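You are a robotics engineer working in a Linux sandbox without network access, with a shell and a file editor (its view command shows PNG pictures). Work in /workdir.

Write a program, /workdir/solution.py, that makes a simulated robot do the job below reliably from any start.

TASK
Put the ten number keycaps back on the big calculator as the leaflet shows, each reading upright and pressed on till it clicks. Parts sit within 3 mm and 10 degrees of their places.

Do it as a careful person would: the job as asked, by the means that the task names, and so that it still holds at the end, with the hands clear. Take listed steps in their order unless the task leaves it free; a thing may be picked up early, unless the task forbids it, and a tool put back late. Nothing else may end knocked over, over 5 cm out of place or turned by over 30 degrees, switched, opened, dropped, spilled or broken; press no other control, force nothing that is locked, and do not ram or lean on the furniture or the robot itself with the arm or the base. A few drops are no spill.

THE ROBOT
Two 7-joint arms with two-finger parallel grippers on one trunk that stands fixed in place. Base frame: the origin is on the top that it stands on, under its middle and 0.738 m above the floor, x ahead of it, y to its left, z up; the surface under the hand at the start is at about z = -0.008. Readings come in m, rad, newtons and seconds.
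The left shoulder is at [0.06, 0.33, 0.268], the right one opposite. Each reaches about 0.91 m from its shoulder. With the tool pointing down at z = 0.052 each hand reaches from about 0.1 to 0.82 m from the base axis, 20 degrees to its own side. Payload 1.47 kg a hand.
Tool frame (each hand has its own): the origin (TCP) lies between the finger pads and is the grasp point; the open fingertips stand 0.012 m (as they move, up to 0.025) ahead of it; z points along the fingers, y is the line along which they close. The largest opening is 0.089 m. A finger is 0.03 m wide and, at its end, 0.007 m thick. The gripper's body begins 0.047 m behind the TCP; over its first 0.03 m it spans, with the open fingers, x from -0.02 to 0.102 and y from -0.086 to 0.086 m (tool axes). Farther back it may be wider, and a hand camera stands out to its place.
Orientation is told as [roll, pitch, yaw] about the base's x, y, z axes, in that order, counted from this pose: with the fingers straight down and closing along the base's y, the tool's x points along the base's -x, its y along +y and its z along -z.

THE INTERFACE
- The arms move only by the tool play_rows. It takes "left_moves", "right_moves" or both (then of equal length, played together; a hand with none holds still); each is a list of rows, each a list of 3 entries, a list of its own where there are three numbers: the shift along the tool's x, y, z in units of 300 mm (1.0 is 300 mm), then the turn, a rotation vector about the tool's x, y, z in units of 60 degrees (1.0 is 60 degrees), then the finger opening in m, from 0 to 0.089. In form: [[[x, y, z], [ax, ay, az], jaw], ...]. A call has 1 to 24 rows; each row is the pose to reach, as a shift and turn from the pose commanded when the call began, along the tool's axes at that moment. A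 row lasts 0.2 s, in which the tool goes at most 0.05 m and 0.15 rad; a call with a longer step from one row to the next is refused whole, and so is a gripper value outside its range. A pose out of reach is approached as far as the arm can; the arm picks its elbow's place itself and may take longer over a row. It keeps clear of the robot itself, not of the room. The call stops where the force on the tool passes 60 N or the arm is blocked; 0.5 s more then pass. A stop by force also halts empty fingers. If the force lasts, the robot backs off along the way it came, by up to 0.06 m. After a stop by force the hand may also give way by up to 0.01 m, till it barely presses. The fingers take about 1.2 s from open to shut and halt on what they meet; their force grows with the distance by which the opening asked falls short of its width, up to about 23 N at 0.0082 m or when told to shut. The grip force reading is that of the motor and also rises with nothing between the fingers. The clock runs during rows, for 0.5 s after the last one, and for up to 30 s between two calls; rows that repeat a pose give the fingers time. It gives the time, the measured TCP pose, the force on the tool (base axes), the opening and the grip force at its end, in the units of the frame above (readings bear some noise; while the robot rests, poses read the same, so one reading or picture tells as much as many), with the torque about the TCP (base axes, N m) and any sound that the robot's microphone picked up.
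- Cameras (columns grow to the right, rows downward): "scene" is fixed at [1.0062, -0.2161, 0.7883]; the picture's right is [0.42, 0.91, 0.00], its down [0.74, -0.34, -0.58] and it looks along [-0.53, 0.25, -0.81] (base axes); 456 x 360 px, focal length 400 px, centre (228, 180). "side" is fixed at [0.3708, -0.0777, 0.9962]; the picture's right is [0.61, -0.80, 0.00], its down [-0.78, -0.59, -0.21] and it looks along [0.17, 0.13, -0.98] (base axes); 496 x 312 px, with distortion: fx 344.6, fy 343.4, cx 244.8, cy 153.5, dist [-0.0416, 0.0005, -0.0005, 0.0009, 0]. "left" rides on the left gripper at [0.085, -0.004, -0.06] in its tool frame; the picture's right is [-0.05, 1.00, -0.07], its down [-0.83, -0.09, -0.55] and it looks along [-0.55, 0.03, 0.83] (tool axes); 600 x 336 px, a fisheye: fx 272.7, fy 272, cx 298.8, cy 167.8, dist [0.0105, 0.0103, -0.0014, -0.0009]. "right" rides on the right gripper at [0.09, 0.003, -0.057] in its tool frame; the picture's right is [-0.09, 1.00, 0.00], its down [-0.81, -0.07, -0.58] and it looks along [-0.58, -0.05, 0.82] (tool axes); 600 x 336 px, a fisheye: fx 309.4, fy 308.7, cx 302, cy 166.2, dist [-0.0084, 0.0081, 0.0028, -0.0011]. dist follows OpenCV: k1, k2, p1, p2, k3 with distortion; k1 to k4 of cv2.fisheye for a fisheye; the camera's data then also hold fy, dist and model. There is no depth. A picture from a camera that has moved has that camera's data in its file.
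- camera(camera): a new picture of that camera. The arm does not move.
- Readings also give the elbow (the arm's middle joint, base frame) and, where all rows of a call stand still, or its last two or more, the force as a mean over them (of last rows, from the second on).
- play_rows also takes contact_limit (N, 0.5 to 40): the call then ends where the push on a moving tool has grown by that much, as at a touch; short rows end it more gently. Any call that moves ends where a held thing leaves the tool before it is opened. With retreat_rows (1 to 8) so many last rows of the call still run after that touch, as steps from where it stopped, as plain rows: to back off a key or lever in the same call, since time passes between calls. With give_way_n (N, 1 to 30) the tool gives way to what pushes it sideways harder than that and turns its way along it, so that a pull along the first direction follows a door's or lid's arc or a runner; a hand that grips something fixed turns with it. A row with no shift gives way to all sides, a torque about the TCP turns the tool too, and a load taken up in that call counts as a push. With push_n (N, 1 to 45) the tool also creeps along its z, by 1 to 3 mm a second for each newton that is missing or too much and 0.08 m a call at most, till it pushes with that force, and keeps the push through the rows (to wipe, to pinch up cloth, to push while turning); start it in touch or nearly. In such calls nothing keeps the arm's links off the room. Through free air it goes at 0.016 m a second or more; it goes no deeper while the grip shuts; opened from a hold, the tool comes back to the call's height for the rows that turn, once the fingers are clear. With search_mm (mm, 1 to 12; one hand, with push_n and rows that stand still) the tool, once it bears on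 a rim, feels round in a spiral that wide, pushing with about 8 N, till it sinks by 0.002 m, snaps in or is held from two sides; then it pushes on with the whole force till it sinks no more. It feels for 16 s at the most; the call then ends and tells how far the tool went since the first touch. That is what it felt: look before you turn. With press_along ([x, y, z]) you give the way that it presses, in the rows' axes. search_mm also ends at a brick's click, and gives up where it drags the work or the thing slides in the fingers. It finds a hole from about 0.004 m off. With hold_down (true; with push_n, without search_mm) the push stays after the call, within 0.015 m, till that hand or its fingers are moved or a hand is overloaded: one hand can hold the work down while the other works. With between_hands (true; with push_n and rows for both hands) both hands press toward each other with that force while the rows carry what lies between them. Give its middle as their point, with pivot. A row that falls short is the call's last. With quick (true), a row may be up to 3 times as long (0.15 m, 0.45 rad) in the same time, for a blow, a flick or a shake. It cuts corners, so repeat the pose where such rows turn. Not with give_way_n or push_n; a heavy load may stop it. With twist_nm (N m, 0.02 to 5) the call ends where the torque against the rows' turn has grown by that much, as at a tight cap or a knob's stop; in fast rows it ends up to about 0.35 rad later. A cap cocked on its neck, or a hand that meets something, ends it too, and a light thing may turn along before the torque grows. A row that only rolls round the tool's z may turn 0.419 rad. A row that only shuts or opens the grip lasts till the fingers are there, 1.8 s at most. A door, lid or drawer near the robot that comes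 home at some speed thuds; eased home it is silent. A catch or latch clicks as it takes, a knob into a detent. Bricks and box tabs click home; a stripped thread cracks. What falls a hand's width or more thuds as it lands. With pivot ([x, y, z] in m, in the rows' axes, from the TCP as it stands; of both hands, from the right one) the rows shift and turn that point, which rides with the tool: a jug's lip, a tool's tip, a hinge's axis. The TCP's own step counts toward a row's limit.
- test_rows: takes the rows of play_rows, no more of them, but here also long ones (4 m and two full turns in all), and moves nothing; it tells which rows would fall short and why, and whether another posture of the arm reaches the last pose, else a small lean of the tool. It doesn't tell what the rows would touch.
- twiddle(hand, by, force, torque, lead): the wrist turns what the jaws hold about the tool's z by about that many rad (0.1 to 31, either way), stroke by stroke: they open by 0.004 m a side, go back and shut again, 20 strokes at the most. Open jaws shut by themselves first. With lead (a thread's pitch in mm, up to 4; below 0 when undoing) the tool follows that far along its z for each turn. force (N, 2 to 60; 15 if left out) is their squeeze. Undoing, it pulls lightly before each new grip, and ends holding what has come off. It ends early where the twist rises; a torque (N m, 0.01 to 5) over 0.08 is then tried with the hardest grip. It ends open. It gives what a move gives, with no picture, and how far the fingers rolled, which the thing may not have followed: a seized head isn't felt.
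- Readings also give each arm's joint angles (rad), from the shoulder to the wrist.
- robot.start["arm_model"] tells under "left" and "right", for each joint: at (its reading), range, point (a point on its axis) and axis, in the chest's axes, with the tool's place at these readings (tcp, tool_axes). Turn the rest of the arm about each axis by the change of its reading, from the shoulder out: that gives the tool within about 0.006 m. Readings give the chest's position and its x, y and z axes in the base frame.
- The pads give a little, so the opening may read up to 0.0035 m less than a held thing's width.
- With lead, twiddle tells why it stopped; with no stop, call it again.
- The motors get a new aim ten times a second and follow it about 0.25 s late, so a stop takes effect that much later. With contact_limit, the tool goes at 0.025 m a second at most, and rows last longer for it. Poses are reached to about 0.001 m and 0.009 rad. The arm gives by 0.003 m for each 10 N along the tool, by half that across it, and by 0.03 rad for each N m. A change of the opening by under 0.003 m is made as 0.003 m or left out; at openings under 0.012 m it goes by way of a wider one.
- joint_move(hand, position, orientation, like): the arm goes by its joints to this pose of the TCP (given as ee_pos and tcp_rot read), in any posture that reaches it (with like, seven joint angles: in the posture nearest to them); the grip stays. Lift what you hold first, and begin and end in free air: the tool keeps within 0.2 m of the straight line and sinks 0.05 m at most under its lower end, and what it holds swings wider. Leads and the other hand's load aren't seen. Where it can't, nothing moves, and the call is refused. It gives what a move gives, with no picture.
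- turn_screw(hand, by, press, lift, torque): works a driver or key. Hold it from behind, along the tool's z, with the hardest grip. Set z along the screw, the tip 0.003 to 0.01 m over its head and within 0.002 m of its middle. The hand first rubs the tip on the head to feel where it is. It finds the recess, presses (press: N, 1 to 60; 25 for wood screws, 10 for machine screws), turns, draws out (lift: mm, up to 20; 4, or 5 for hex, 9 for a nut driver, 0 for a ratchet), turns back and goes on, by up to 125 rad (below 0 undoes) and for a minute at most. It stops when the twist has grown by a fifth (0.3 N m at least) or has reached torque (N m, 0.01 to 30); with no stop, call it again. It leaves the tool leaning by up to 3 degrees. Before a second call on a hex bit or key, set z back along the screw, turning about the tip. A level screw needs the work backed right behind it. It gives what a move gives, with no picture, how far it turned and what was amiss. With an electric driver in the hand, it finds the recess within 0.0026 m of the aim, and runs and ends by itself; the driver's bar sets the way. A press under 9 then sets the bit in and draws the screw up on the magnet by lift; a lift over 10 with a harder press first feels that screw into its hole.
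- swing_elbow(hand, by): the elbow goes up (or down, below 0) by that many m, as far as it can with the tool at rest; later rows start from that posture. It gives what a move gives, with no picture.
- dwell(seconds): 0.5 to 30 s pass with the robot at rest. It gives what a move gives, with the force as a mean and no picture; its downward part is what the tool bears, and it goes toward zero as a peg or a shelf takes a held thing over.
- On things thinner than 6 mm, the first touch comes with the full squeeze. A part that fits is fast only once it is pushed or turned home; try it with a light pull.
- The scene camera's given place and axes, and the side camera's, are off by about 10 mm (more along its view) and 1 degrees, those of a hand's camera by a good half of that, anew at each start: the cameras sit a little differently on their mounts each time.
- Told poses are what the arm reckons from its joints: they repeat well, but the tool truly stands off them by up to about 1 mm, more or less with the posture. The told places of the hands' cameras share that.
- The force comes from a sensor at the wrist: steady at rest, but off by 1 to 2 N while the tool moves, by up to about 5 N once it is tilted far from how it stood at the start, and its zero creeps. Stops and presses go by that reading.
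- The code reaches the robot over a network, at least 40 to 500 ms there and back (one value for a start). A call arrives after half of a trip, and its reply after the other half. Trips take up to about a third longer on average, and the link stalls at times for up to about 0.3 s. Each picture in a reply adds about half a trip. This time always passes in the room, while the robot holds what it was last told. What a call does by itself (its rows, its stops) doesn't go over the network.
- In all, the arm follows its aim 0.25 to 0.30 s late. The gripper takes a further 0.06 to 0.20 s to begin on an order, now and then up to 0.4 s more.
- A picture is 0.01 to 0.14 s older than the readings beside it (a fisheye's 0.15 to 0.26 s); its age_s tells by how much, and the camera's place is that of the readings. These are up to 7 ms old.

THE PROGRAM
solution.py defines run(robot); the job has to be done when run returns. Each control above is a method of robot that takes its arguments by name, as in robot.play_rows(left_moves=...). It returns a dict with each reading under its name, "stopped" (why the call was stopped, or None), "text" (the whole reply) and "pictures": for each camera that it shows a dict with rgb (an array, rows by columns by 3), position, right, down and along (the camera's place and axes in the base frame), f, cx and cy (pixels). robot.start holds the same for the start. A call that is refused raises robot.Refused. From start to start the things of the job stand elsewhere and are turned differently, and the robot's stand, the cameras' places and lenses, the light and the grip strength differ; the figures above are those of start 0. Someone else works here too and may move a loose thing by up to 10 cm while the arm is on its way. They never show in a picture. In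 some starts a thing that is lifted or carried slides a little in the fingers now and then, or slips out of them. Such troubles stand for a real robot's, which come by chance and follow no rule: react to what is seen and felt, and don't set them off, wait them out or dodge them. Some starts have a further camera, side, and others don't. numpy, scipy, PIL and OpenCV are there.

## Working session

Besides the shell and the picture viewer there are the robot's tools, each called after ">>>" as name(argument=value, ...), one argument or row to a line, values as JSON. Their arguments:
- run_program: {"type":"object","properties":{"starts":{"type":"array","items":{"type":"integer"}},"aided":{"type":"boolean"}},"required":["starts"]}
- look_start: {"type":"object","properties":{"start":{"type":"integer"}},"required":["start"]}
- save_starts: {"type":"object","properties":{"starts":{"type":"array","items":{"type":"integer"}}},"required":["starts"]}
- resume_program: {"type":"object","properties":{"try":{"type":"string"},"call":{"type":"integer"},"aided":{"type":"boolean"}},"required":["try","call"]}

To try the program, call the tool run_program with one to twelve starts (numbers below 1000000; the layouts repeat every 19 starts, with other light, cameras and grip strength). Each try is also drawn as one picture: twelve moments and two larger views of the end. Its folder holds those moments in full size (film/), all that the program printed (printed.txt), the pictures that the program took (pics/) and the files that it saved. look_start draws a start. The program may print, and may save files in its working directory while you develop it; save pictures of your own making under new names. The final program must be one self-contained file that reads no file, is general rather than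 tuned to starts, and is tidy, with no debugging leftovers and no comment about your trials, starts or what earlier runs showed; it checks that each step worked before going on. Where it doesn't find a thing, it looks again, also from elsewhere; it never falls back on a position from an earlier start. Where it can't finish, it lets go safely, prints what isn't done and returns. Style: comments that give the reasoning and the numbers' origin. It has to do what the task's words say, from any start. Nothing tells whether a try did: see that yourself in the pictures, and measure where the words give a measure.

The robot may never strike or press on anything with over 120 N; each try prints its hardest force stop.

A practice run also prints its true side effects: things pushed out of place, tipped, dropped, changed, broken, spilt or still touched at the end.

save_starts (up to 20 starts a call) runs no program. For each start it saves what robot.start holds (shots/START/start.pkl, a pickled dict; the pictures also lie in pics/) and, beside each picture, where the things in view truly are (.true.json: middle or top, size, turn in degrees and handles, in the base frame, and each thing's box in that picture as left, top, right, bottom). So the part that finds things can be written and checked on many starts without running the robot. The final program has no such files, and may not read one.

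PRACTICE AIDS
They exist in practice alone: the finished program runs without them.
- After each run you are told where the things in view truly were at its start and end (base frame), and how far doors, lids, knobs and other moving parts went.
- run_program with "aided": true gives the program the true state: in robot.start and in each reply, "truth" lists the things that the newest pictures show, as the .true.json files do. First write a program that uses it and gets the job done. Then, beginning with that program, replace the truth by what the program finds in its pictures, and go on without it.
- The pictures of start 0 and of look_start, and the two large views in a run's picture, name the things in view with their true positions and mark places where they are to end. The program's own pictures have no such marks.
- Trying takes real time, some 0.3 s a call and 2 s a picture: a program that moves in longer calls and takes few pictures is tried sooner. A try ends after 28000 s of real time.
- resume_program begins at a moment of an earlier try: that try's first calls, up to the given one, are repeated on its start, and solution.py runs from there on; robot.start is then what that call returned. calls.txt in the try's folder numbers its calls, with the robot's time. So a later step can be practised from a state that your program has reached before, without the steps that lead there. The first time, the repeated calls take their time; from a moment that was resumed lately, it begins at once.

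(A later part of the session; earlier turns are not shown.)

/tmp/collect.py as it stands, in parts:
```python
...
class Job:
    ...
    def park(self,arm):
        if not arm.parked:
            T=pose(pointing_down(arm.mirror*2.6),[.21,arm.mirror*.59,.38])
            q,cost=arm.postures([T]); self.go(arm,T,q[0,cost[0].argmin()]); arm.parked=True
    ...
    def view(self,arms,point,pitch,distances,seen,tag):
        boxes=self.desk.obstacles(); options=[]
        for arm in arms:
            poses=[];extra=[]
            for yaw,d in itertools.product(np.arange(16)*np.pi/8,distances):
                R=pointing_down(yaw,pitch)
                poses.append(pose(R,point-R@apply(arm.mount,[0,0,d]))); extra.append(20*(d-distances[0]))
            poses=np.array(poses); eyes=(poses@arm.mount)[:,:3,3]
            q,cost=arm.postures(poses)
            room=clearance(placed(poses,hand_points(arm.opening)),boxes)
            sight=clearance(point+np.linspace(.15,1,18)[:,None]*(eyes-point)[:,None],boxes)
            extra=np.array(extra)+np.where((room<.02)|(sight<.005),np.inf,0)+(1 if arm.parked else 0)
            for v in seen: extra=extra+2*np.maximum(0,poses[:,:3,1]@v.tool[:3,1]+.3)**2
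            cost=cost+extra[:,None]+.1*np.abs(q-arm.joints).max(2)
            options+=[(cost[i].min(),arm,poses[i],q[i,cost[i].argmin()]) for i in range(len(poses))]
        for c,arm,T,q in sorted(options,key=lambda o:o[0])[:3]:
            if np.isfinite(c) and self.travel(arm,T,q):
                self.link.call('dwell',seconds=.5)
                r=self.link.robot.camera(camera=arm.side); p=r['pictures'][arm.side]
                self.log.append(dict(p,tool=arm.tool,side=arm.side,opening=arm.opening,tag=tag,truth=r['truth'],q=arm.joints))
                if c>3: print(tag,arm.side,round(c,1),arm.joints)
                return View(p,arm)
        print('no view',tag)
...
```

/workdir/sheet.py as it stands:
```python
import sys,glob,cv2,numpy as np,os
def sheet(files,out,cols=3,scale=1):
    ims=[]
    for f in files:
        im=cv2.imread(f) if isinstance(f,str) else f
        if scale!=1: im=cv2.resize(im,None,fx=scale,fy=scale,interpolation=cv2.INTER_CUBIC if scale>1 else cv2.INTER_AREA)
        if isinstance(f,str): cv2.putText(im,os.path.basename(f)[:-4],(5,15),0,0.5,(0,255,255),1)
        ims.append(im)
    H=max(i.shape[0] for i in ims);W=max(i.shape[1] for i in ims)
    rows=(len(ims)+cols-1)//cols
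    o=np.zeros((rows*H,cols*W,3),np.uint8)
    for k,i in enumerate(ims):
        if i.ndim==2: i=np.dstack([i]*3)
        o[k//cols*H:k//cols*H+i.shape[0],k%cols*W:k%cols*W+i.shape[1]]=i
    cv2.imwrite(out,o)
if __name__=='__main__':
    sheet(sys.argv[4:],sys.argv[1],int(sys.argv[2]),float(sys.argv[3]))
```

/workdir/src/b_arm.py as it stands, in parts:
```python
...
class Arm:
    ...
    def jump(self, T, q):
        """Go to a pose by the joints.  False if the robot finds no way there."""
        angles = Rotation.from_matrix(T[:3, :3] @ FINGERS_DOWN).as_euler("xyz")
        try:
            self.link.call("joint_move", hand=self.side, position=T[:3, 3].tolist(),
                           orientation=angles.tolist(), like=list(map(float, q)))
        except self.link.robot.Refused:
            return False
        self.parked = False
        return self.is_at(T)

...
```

>>> run_program(
  starts=[26,34],
  aided=true,
)

```text
start 26: the program ran to its end; ended at 310 s after 219 calls; force stops 0; side effects: none; picture: runs/013_start26/film.png
truly, at the start (base frame, m): big desk calculator middle [0.345, -0.032, 0.024], turned -88.0 degrees; number keycap middle [0.276, 0.199, 0.004], turned 96.0 degrees; number keycap middle [0.309, 0.286, 0.004], turned -28.0 degrees; number keycap middle [0.317, 0.233, 0.004], turned -122.0 degrees; number keycap middle [0.414, 0.241, 0.004], turned -83.0 degrees; number keycap middle [0.346, 0.366, 0.004], turned -27.0 degrees; number keycap middle [0.28, -0.186, 0.004], turned -40.0 degrees; number keycap middle [0.252, -0.268, 0.01], turned 133.0 degrees; number keycap middle [0.345, -0.159, 0.004], turned 177.0 degrees; number keycap middle [0.357, -0.291, 0.004], turned 108.0 degrees; number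 keycap middle [0.311, -0.331, 0.004], turned 161.0 degrees; calculator leaflet middle [0.591, -0.102, 0.126], turned -80.0 degrees; blue keycap tray middle [0.369, 0.261, -0.001], turned -107.0 degrees; brown keycap tray middle [0.352, -0.264, -0.001], turned -85.0 degrees
truly, at the end (base frame, m): big desk calculator middle [0.345, -0.032, 0.024], turned -88.0 degrees; number keycap middle [0.276, 0.199, 0.004], turned 96.0 degrees; number keycap middle [0.309, 0.286, 0.004], turned -28.0 degrees; number keycap middle [0.317, 0.233, 0.004], turned -122.0 degrees; number keycap middle [0.414, 0.241, 0.004], turned -83.0 degrees; number keycap middle [0.346, 0.366, 0.004], turned -27.0 degrees; number keycap middle [0.28, -0.186, 0.004], turned -40.0 degrees; number keycap middle [0.252, -0.268, 0.01], turned 133.0 degrees; number keycap middle [0.345, -0.159, 0.004], turned 177.0 degrees; number keycap middle [0.357, -0.291, 0.004], turned 108.0 degrees; number keycap middle [0.311, -0.331, 0.004], turned 161.0 degrees; blue keycap tray middle [0.369, 0.261, -0.001], turned -107.0 degrees; calculator leaflet middle [0.591, -0.102, 0.126], turned -80.0 degrees
10
jump failed left [ 0.30302853 -0.33319903  0.28      ] [ 1.22  0.89  0.    0.6  -0.    1.62  1.22]
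jump failed left [ 0.30447685 -0.33608219  0.28      ] [ 1.22  0.93  0.    0.53 -0.    1.65  1.61]
jump failed left [ 0.30691827 -0.33819163  0.28      ] [ 1.22  0.97  0.    0.47 -0.    1.67  2.  ]
no view cap
jump failed left [ 0.30302853 -0.33319903  0.28      ] [ 1.22  0.89  0.    0.6  -0.    1.62  1.22]
jump failed left [ 0.30447685 -0.33608219  0.28      ] [ 1.22  0.93  0.    0.53 -0.    1.65  1.61]
jump failed left [ 0.30691827 -0.33819163  0.28      ] [ 1.22  0.97  0.    0.47 -0.    1.67  2.  ]
no view cap

start 34: the program ran to its end; ended at 333 s after 215 calls; force stops 0; side effects: none; picture: runs/013_start34/film.png
truly, at the start (base frame, m): big desk calculator middle [0.328, -0.073, 0.026], turned -84.0 degrees; number keycap middle [0.206, 0.023, 0.008], turned -93.0 degrees; number keycap middle [0.184, 0.123, 0.008], turned 73.0 degrees; number keycap middle [0.343, 0.104, 0.008], turned 50.0 degrees; number keycap middle [0.216, 0.181, 0.008], turned -84.0 degrees; number keycap middle [0.194, 0.254, 0.008], turned -30.0 degrees; number keycap middle [0.271, -0.263, 0.008], turned -159.0 degrees; number keycap middle [0.285, -0.332, 0.008], turned 28.0 degrees; number keycap middle [0.329, -0.235, 0.008], turned -73.0 degrees; number keycap middle [0.347, -0.285, 0.008], turned 162.0 degrees; number keycap middle [0.327, -0.362, 0.008], turned -161.0 degrees; calculator leaflet middle [0.546, -0.033, 0.13], turned -81.0 degrees; brown keycap tray middle [0.353, -0.305, 0.003], turned -80.0 degrees; blue keycap tray middle [0.251, 0.186, 0.003], turned -72.0 degrees
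truly, at the end (base frame, m): big desk calculator middle [0.328, -0.073, 0.026], turned -84.0 degrees; number keycap middle [0.206, 0.023, 0.008], turned -93.0 degrees; number keycap middle [0.184, 0.123, 0.008], turned 73.0 degrees; number keycap middle [0.343, 0.104, 0.008], turned 50.0 degrees; number keycap middle [0.216, 0.181, 0.008], turned -84.0 degrees; number keycap middle [0.194, 0.254, 0.008], turned -30.0 degrees; number keycap middle [0.271, -0.263, 0.008], turned -159.0 degrees; number keycap middle [0.285, -0.332, 0.008], turned 28.0 degrees; number keycap middle [0.329, -0.235, 0.008], turned -73.0 degrees; number keycap middle [0.347, -0.285, 0.008], turned 162.0 degrees; number keycap middle [0.327, -0.362, 0.008], turned -161.0 degrees; blue keycap tray middle [0.251, 0.186, 0.003], turned -72.0 degrees; calculator leaflet middle [0.546, -0.033, 0.13], turned -81.0 degrees; brown keycap tray middle [0.353, -0.305, 0.003], turned -80.0 degrees
10
jump failed left [ 0.27639411 -0.32294809  0.28      ] [ 1.25  1.12 -0.    0.16  0.    1.84  1.25]
jump failed left [ 0.27358518 -0.32693046  0.28      ] [ 1.26  1.07 -0.    0.26  0.    1.8   1.65]
jump failed left [ 0.27251405 -0.33168462  0.28      ] [ 1.26  0.87 -0.    0.64  0.    1.62  2.05]
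no view cap
jump failed left [ 0.27639411 -0.32294809  0.28      ] [ 1.25  1.12 -0.    0.16  0.    1.84  1.25]
jump failed left [ 0.27358518 -0.32693046  0.28      ] [ 1.26  1.07 -0.    0.26  0.    1.8   1.65]
jump failed left [ 0.27251405 -0.33168462  0.28      ] [ 1.26  0.87 -0.    0.64  0.    1.62  2.05]
no view cap
jump failed right [0.20184898 0.26073886 0.2       ] [ 1.34  0.49  0.    1.46 -0.    1.19 -2.2 ]
jump failed right [0.19759968 0.24921027 0.14      ] [ 1.34  0.5   0.    1.62 -0.    1.02  1.73]
jump failed right [0.19549272 0.24819733 0.14      ] [ 1.34  0.5   0.    1.63 -0.    1.02  2.13]
no view cap
jump failed right [0.20184898 0.26073886 0.2       ] [ 1.34  0.49  0.    1.46 -0.    1.19 -2.2 ]
jump failed right [0.19759968 0.24921027 0.14      ] [ 1.34  0.5   0.    1.62 -0.    1.02  1.73]
jump failed right [0.19549272 0.24819733 0.14      ] [ 1.34  0.5   0.    1.63 -0.    1.02  2.13]
no view cap
```

```bash
cd /workdir && grep -i -m5 refus runs/013_start34/calls.txt; head -12 runs/013_start34/calls.txt; python3 - <<'E'
import pickle,numpy as np,cv2
from sheet import sheet
L=pickle.load(open('runs/013_start34/log.pkl','rb'))['log']
sheet([np.ascontiguousarray(p['rgb'][...,::-1]) for p in L[:4]+L[8:13]+L[-3:]],'v/a.png',3)
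E
```

```text
1 1.6 s play_rows
2 3.0 s play_rows
3 8.9 s joint_move
4 10.6 s joint_move
5 11.9 s dwell
6 12.2 s camera
7 15.2 s joint_move
8 16.5 s dwell
9 16.7 s camera
10 19.6 s joint_move
11 20.6 s play_rows
12 21.9 s dwell
```

View /workdir/v/a.png

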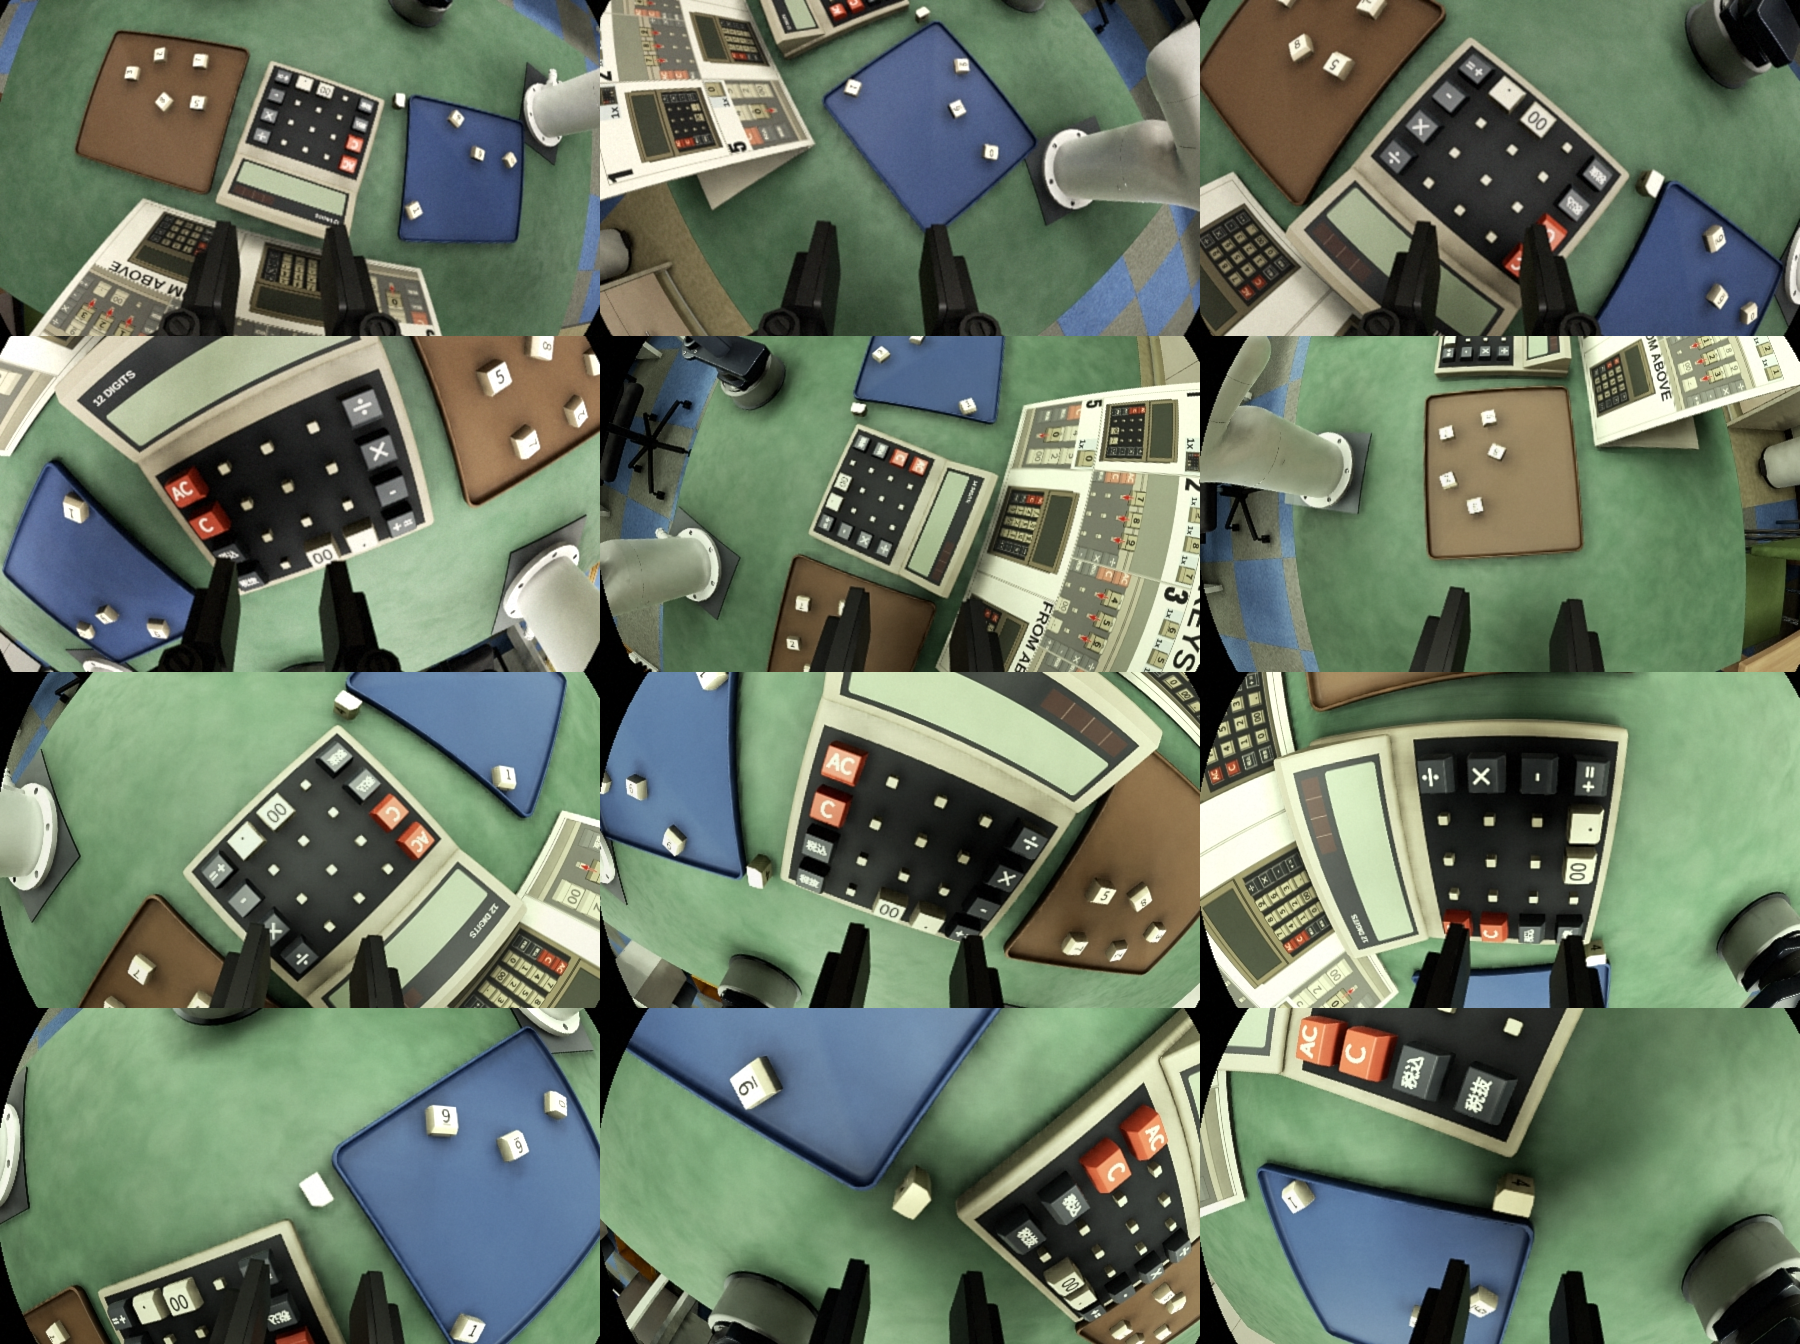

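View /workdir/runs/013_start34/film.png

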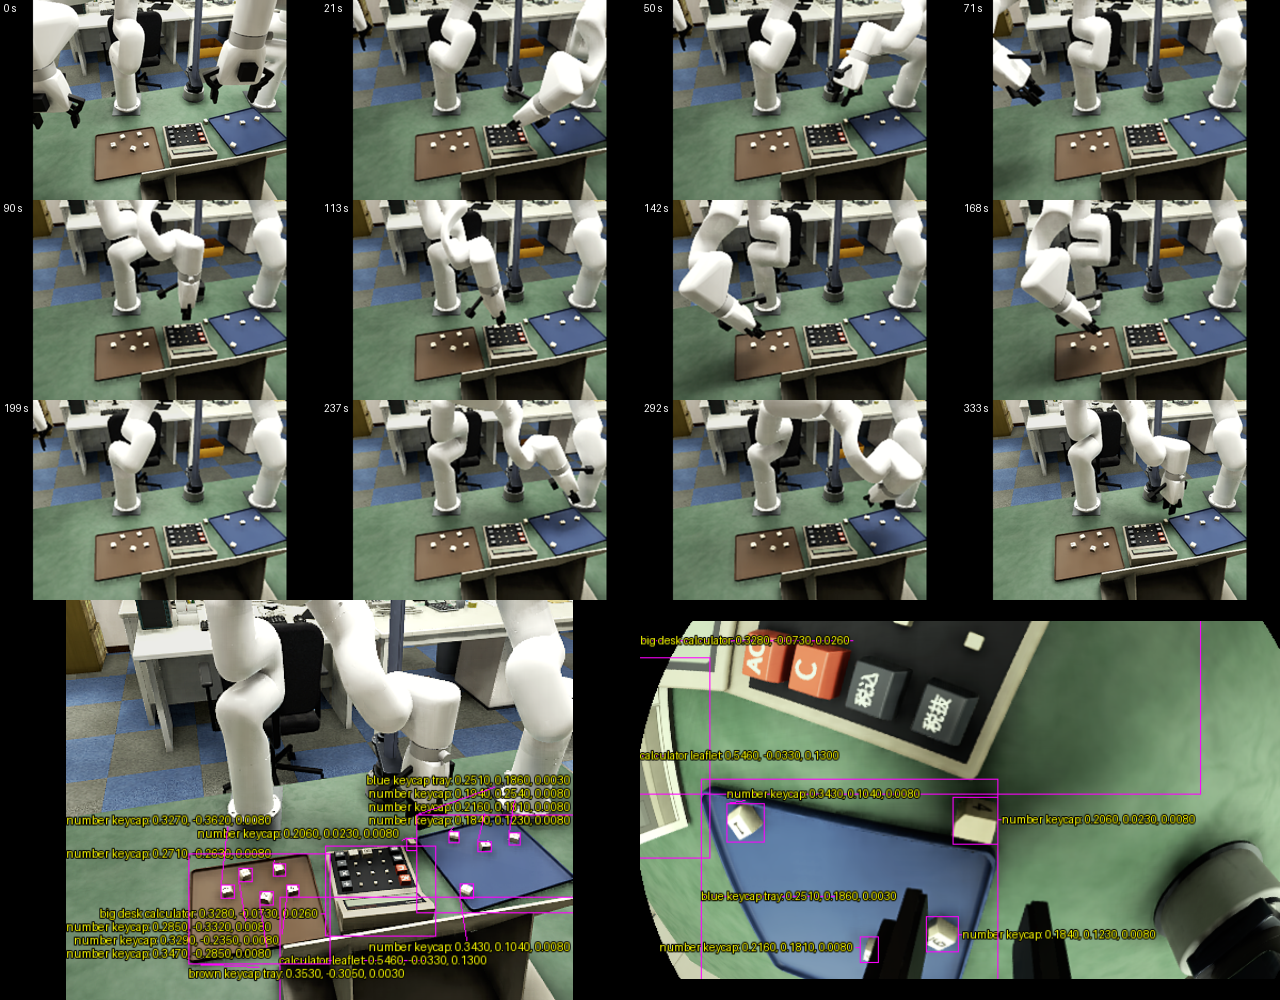

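```bash
cd /workdir && sed -i 's/\[.21,arm.mirror\*.59,.38\]/[.22,arm.mirror*.68,.38]/; s/+(1 if arm.parked else 0)/+(1 if arm.parked else 0)+10*np.maximum(0,-arm.mirror*poses[:,1,3]-.05)/' collect.py && cat src/a_head.py src/b_arm.py collect.py | sed 's/except self.link.robot.Refused:/except self.link.robot.Refused as e:\n            print(e)/' > solution.py
```

```text
(no output)
```

>>> run_program(
  starts=[19,8,12,9,5,15],
  aided=true,
)

```text
start 19: the program ran to its end; ended at 322 s after 199 calls; force stops 0; side effects: none; picture: runs/014_start19/film.png
truly, at the start (base frame, m): big desk calculator middle [0.495, 0.112, 0.02], turned 19.0 degrees; number keycap middle [0.376, 0.022, 0.003], turned -114.0 degrees; number keycap middle [0.314, -0.016, 0.003], turned -166.0 degrees; number keycap middle [0.337, 0.168, 0.003], turned -67.0 degrees; number keycap middle [0.205, 0.126, 0.003], turned -33.0 degrees; number keycap middle [0.177, 0.0, 0.003], turned -100.0 degrees; number keycap middle [0.721, 0.131, 0.003], turned 97.0 degrees; number keycap middle [0.843, -0.01, -0.001], turned 154.0 degrees; number keycap middle [0.674, 0.195, 0.003], turned 81.0 degrees; number keycap middle [0.745, 0.213, 0.003], turned 34.0 degrees; number keycap middle [0.829, 0.17, 0.003], turned 51.0 degrees; calculator leaflet middle [0.432, 0.386, 0.125], turned 16.0 degrees; blue keycap tray middle [0.267, 0.056, -0.002], turned 20.0 degrees
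truly, at the end (base frame, m): big desk calculator middle [0.495, 0.112, 0.02], turned 19.0 degrees; number keycap middle [0.376, 0.022, 0.003], turned -114.0 degrees; number keycap middle [0.314, -0.016, 0.003], turned -166.0 degrees; number keycap middle [0.337, 0.168, 0.003], turned -67.0 degrees; number keycap middle [0.205, 0.126, 0.003], turned -33.0 degrees; number keycap middle [0.177, 0.0, 0.003], turned -100.0 degrees; number keycap middle [0.721, 0.131, 0.003], turned 97.0 degrees; number keycap middle [0.843, -0.01, -0.001], turned 154.0 degrees; number keycap middle [0.674, 0.195, 0.003], turned 81.0 degrees; number keycap middle [0.745, 0.213, 0.003], turned 34.0 degrees; number keycap middle [0.829, 0.17, 0.003], turned 51.0 degrees; blue keycap tray middle [0.267, 0.056, -0.002], turned 20.0 degrees; calculator leaflet middle [0.432, 0.386, 0.125], turned 16.0 degrees; brown keycap tray middle [0.777, 0.186, -0.002], turned 6.0 degrees
10
no view survey
no view cap
no view cap
no view cap
no view cap

start 8: the program ran to its end; ended at 322 s after 224 calls; force stops 0; side effects: none; picture: runs/014_start8/film.png
truly, at the start (base frame, m): big desk calculator middle [0.343, 0.057, 0.027], turned -107.0 degrees; number keycap middle [0.256, 0.251, 0.009], turned -145.0 degrees; number keycap middle [0.263, 0.321, 0.009], turned -77.0 degrees; number keycap middle [0.386, 0.262, 0.009], turned 30.0 degrees; number keycap middle [0.35, 0.351, 0.009], turned -158.0 degrees; number keycap middle [0.279, 0.365, 0.009], turned -34.0 degrees; number keycap middle [0.272, -0.156, 0.009], turned 34.0 degrees; number keycap middle [0.163, -0.252, 0.006], turned -36.0 degrees; number keycap middle [0.424, -0.164, 0.014], turned -118.0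 degrees; number keycap middle [0.386, -0.272, 0.009], turned 100.0 degrees; number keycap middle [0.288, -0.294, 0.009], turned 177.0 degrees; brown keycap tray middle [0.318, -0.24, 0.005], turned -94.0 degrees; calculator leaflet middle [0.595, 0.066, 0.132], turned -101.0 degrees; blue keycap tray middle [0.328, 0.323, 0.005], turned -91.0 degrees
truly, at the end (base frame, m): big desk calculator middle [0.343, 0.057, 0.027], turned -107.0 degrees; number keycap middle [0.256, 0.251, 0.009], turned -145.0 degrees; number keycap middle [0.263, 0.321, 0.009], turned -77.0 degrees; number keycap middle [0.386, 0.262, 0.009], turned 30.0 degrees; number keycap middle [0.35, 0.351, 0.009], turned -158.0 degrees; number keycap middle [0.279, 0.365, 0.009], turned -34.0 degrees; number keycap middle [0.272, -0.156, 0.009], turned 34.0 degrees; number keycap middle [0.163, -0.252, 0.006], turned -36.0 degrees; number keycap middle [0.424, -0.164, 0.014], turned -118.0 degrees; number keycap middle [0.386, -0.272, 0.009], turned 100.0 degrees; number keycap middle [0.288, -0.294, 0.009], turned 177.0 degrees; blue keycap tray middle [0.328, 0.323, 0.005], turned -91.0 degrees; calculator leaflet middle [0.595, 0.066, 0.132], turned -101.0 degrees
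10
cap right 3.3 [ 0.611 -1.162 -0.005  3.103 -0.005  1.203 -0.171]
it found no way there; nothing moved
jump failed left [ 0.16676426 -0.23928024  0.2       ] [ 1.39  0.39  0.    1.61 -0.    1.14 -1.76]
cap right 5.2 [ 1.367 -1.407 -0.518  3.108 -0.515  1.442 -0.618]

start 12: the program ran to its end; ended at 368 s after 223 calls; force stops 0; side effects: none; picture: runs/014_start12/film.png
truly, at the start (base frame, m): big desk calculator middle [0.295, 0.086, 0.024], turned -117.0 degrees; number keycap middle [0.282, 0.276, 0.014], turned 54.0 degrees; number keycap middle [0.416, 0.353, 0.006], turned 27.0 degrees; number keycap middle [0.392, 0.228, 0.006], turned 70.0 degrees; number keycap middle [0.456, 0.227, 0.006], turned -153.0 degrees; number keycap middle [0.466, 0.343, 0.006], turned 80.0 degrees; number keycap middle [0.131, -0.015, 0.006], turned 80.0 degrees; number keycap middle [0.078, -0.113, 0.006], turned -146.0 degrees; number keycap middle [0.248, -0.093, 0.006], turned -27.0 degrees; number keycap middle [0.191, -0.211, 0.006], turned -78.0 degrees; number keycap middle [0.076, -0.162, 0.006], turned 57.0 degrees; calculator leaflet middle [0.513, -0.03, 0.128], turned -120.0 degrees; blue keycap tray middle [0.44, 0.292, 0.002], turned -134.0 degrees; brown keycap tray middle [0.146, -0.109, 0.002], turned -122.0 degrees
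truly, at the end (base frame, m): big desk calculator middle [0.295, 0.086, 0.024], turned -117.0 degrees; number keycap middle [0.282, 0.276, 0.014], turned 54.0 degrees; number keycap middle [0.416, 0.353, 0.006], turned 27.0 degrees; number keycap middle [0.392, 0.228, 0.006], turned 70.0 degrees; number keycap middle [0.456, 0.227, 0.006], turned -153.0 degrees; number keycap middle [0.466, 0.343, 0.006], turned 80.0 degrees; number keycap middle [0.131, -0.015, 0.006], turned 80.0 degrees; number keycap middle [0.078, -0.113, 0.006], turned -146.0 degrees; number keycap middle [0.248, -0.093, 0.006], turned -27.0 degrees; number keycap middle [0.191, -0.211, 0.006], turned -78.0 degrees; number keycap middle [0.076, -0.162, 0.006], turned 57.0 degrees; blue keycap tray middle [0.44, 0.292, 0.002], turned -134.0 degrees; calculator leaflet middle [0.513, -0.03, 0.128], turned -120.0 degrees; brown keycap tray middle [0.146, -0.109, 0.002], turned -122.0 degrees
10
cap right 3.2 [ 1.272e+00 -1.134e+00  2.000e-03  3.067e+00  2.000e-03  1.210e+00
  1.272e+00]
it found no way there; nothing moved
jump failed left [ 0.19834873 -0.22109103  0.2       ] [ 1.32  0.35  0.    1.67 -0.    1.12 -2.21]
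cap right 3.2 [ 1.414 -0.728  0.052  3.009  0.045  0.859  0.639]

start 9: the program ran to its end; ended at 309 s after 222 calls; force stops 0; side effects: none; picture: runs/014_start9/film.png
truly, at the start (base frame, m): big desk calculator middle [0.294, 0.078, 0.018], turned -123.0 degrees; number keycap middle [0.329, 0.28, 0.001], turned 31.0 degrees; number keycap middle [0.358, 0.351, 0.001], turned 27.0 degrees; number keycap middle [0.445, 0.219, 0.001], turned 8.0 degrees; number keycap middle [0.408, 0.325, 0.001], turned 22.0 degrees; number keycap middle [0.439, 0.358, 0.001], turned 140.0 degrees; number keycap middle [0.138, -0.028, 0.001], turned -110.0 degrees; number keycap middle [0.121, -0.103, 0.001], turned -159.0 degrees; number keycap middle [0.236, -0.072, 0.001], turned 117.0 degrees; number keycap middle [0.254, -0.123, 0.001], turned 160.0 degrees; number keycap middle [0.087, -0.192, 0.001], turned 72.0 degrees; calculator leaflet middle [0.515, -0.076, 0.123], turned -122.0 degrees; blue keycap tray middle [0.447, 0.311, -0.003], turned -122.0 degrees; brown keycap tray middle [0.166, -0.134, -0.003], turned -121.0 degrees
truly, at the end (base frame, m): big desk calculator middle [0.294, 0.078, 0.018], turned -123.0 degrees; number keycap middle [0.329, 0.28, 0.001], turned 31.0 degrees; number keycap middle [0.358, 0.351, 0.001], turned 27.0 degrees; number keycap middle [0.445, 0.219, 0.001], turned 8.0 degrees; number keycap middle [0.408, 0.325, 0.001], turned 22.0 degrees; number keycap middle [0.439, 0.358, 0.001], turned 140.0 degrees; number keycap middle [0.138, -0.028, 0.001], turned -110.0 degrees; number keycap middle [0.121, -0.103, 0.001], turned -159.0 degrees; number keycap middle [0.236, -0.072, 0.001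], turned 117.0 degrees; number keycap middle [0.254, -0.123, 0.001], turned 160.0 degrees; number keycap middle [0.087, -0.192, 0.001], turned 72.0 degrees; blue keycap tray middle [0.447, 0.311, -0.003], turned -122.0 degrees; calculator leaflet middle [0.515, -0.076, 0.123], turned -122.0 degrees; brown keycap tray middle [0.166, -0.134, -0.003], turned -121.0 degrees
10
cap right 3.4 [ 1.318 -1.279 -0.01   3.117 -0.014  1.302 -0.251]
cap right 4.8 [ 1.969 -1.447 -0.48   3.112 -0.483  1.47  -1.183]

start 5: the program ran to its end; ended at 299 s after 217 calls; force stops 0; side effects: none; picture: runs/014_start5/film.png
truly, at the start (base frame, m): big desk calculator middle [0.28, 0.163, 0.019], turned -84.0 degrees; number keycap middle [0.224, 0.328, 0.001], turned -152.0 degrees; number keycap middle [0.209, 0.393, 0.001], turned -48.0 degrees; number keycap middle [0.386, 0.357, 0.001], turned 101.0 degrees; number keycap middle [0.321, 0.426, 0.001], turned -59.0 degrees; number keycap middle [0.208, 0.521, 0.001], turned -84.0 degrees; number keycap middle [0.23, -0.028, 0.001], turned 31.0 degrees; number keycap middle [0.11, -0.112, -0.003], turned -133.0 degrees; number keycap middle [0.356, -0.072, 0.001], turned -127.0 degrees; number keycap middle [0.362, -0.135, 0.001], turned -98.0 degrees; number keycap middle [0.266, -0.184, 0.001], turned -57.0 degrees; calculator leaflet middle [0.55, 0.219, 0.123], turned -93.0 degrees; brown keycap tray middle [0.295, -0.099, -0.003], turned -86.0 degrees
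truly, at the end (base frame, m): big desk calculator middle [0.28, 0.163, 0.019], turned -84.0 degrees; number keycap middle [0.224, 0.328, 0.001], turned -152.0 degrees; number keycap middle [0.209, 0.393, 0.001], turned -48.0 degrees; number keycap middle [0.386, 0.357, 0.001], turned 101.0 degrees; number keycap middle [0.321, 0.426, 0.001], turned -59.0 degrees; number keycap middle [0.208, 0.521, 0.001], turned -84.0 degrees; number keycap middle [0.23, -0.028, 0.001], turned 31.0 degrees; number keycap middle [0.11, -0.112, -0.003], turned -133.0 degrees; number keycap middle [0.356, -0.072, 0.001], turned -127.0 degrees; number keycap middle [0.362, -0.135, 0.001], turned -98.0 degrees; number keycap middle [0.266, -0.184, 0.001], turned -57.0 degrees; blue keycap tray middle [0.27, 0.432, -0.003], turned -81.0 degrees; calculator leaflet middle [0.55, 0.219, 0.123], turned -93.0 degrees
10
cap left 3.0 [-4.500e-01 -1.058e+00 -2.000e-03  3.049e+00 -5.000e-03  1.148e+00
 -5.200e-02]
cap left 3.3 [-0.208 -1.176 -0.021  3.086 -0.024  1.232 -1.386]
cap left 3.0 [-4.700e-02 -1.037e+00 -2.000e-03  3.042e+00  2.000e-03  1.138e+00
 -5.100e-02]
it found no way there; nothing moved
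jump failed right [0.2168456 0.3219194 0.28     ] [ 1.34  0.95  0.    0.46  0.    1.73 -1.02]
cap left 4.2 [-0.185 -1.229  0.016  3.1    0.012  1.271  0.993]

start 15: the program ran to its end; ended at 290 s after 217 calls; force stops 0; side effects: none; picture: runs/014_start15/film.png
truly, at the start (base frame, m): big desk calculator middle [0.328, -0.073, 0.026], turned -84.0 degrees; number keycap middle [0.218, 0.017, 0.004], turned -83.0 degrees; number keycap middle [0.184, 0.123, 0.008], turned 73.0 degrees; number keycap middle [0.343, 0.104, 0.008], turned 50.0 degrees; number keycap middle [0.216, 0.181, 0.008], turned -84.0 degrees; number keycap middle [0.194, 0.254, 0.008], turned -30.0 degrees; number keycap middle [0.271, -0.263, 0.008], turned -159.0 degrees; number keycap middle [0.285, -0.332, 0.008], turned 28.0 degrees; number keycap middle [0.329, -0.235, 0.008], turned -73.0 degrees; number keycap middle [0.347, -0.285, 0.008], turned 162.0 degrees; number keycap middle [0.327, -0.362, 0.008], turned -161.0 degrees; calculator leaflet middle [0.546, -0.033, 0.13], turned -81.0 degrees; brown keycap tray middle [0.353, -0.305, 0.003], turned -80.0 degrees; blue keycap tray middle [0.251, 0.186, 0.003], turned -72.0 degrees
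truly, at the end (base frame, m): big desk calculator middle [0.328, -0.073, 0.026], turned -84.0 degrees; number keycap middle [0.218, 0.017, 0.004], turned -83.0 degrees; number keycap middle [0.184, 0.123, 0.008], turned 73.0 degrees; number keycap middle [0.343, 0.104, 0.008], turned 50.0 degrees; number keycap middle [0.216, 0.181, 0.008], turned -84.0 degrees; number keycap middle [0.194, 0.254, 0.008], turned -30.0 degrees; number keycap middle [0.271, -0.263, 0.008], turned -159.0 degrees; number keycap middle [0.285, -0.332, 0.008], turned 28.0 degrees; number keycap middle [0.329, -0.235, 0.008], turned -73.0 degrees; number keycap middle [0.347, -0.285, 0.008], turned 162.0 degrees; number keycap middle [0.327, -0.362, 0.008], turned -161.0 degrees; blue keycap tray middle [0.251, 0.186, 0.003], turned -72.0 degrees; calculator leaflet middle [0.546, -0.033, 0.13], turned -81.0 degrees; brown keycap tray middle [0.353, -0.305, 0.003], turned -80.0 degrees
10
it found no way there; nothing moved
jump failed right [0.19381999 0.24968174 0.14      ] [ 1.34  0.5   0.    1.62 -0.    1.02  1.74]
it found no way there; nothing moved
jump failed right [0.19218117 0.25007934 0.14      ] [ 1.35  0.5   0.    1.62 -0.    1.02  2.13]
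it found no way there; nothing moved
jump failed right [0.20264766 0.23723738 0.14      ] [ 1.32  0.47  0.    1.67 -0.    1.    2.11]
no view cap
it found no way there; nothing moved
jump failed right [0.19381999 0.24968174 0.14      ] [ 1.34  0.5   0.    1.62 -0.    1.02  1.74]
it found no way there; nothing moved
jump failed right [0.19218117 0.25007934 0.14      ] [ 1.35  0.5   0.    1.62 -0.    1.02  2.13]
it found no way there; nothing moved
jump failed right [0.20264766 0.23723738 0.14      ] [ 1.32  0.47  0.    1.67 -0.    1.    2.11]
no view cap
```

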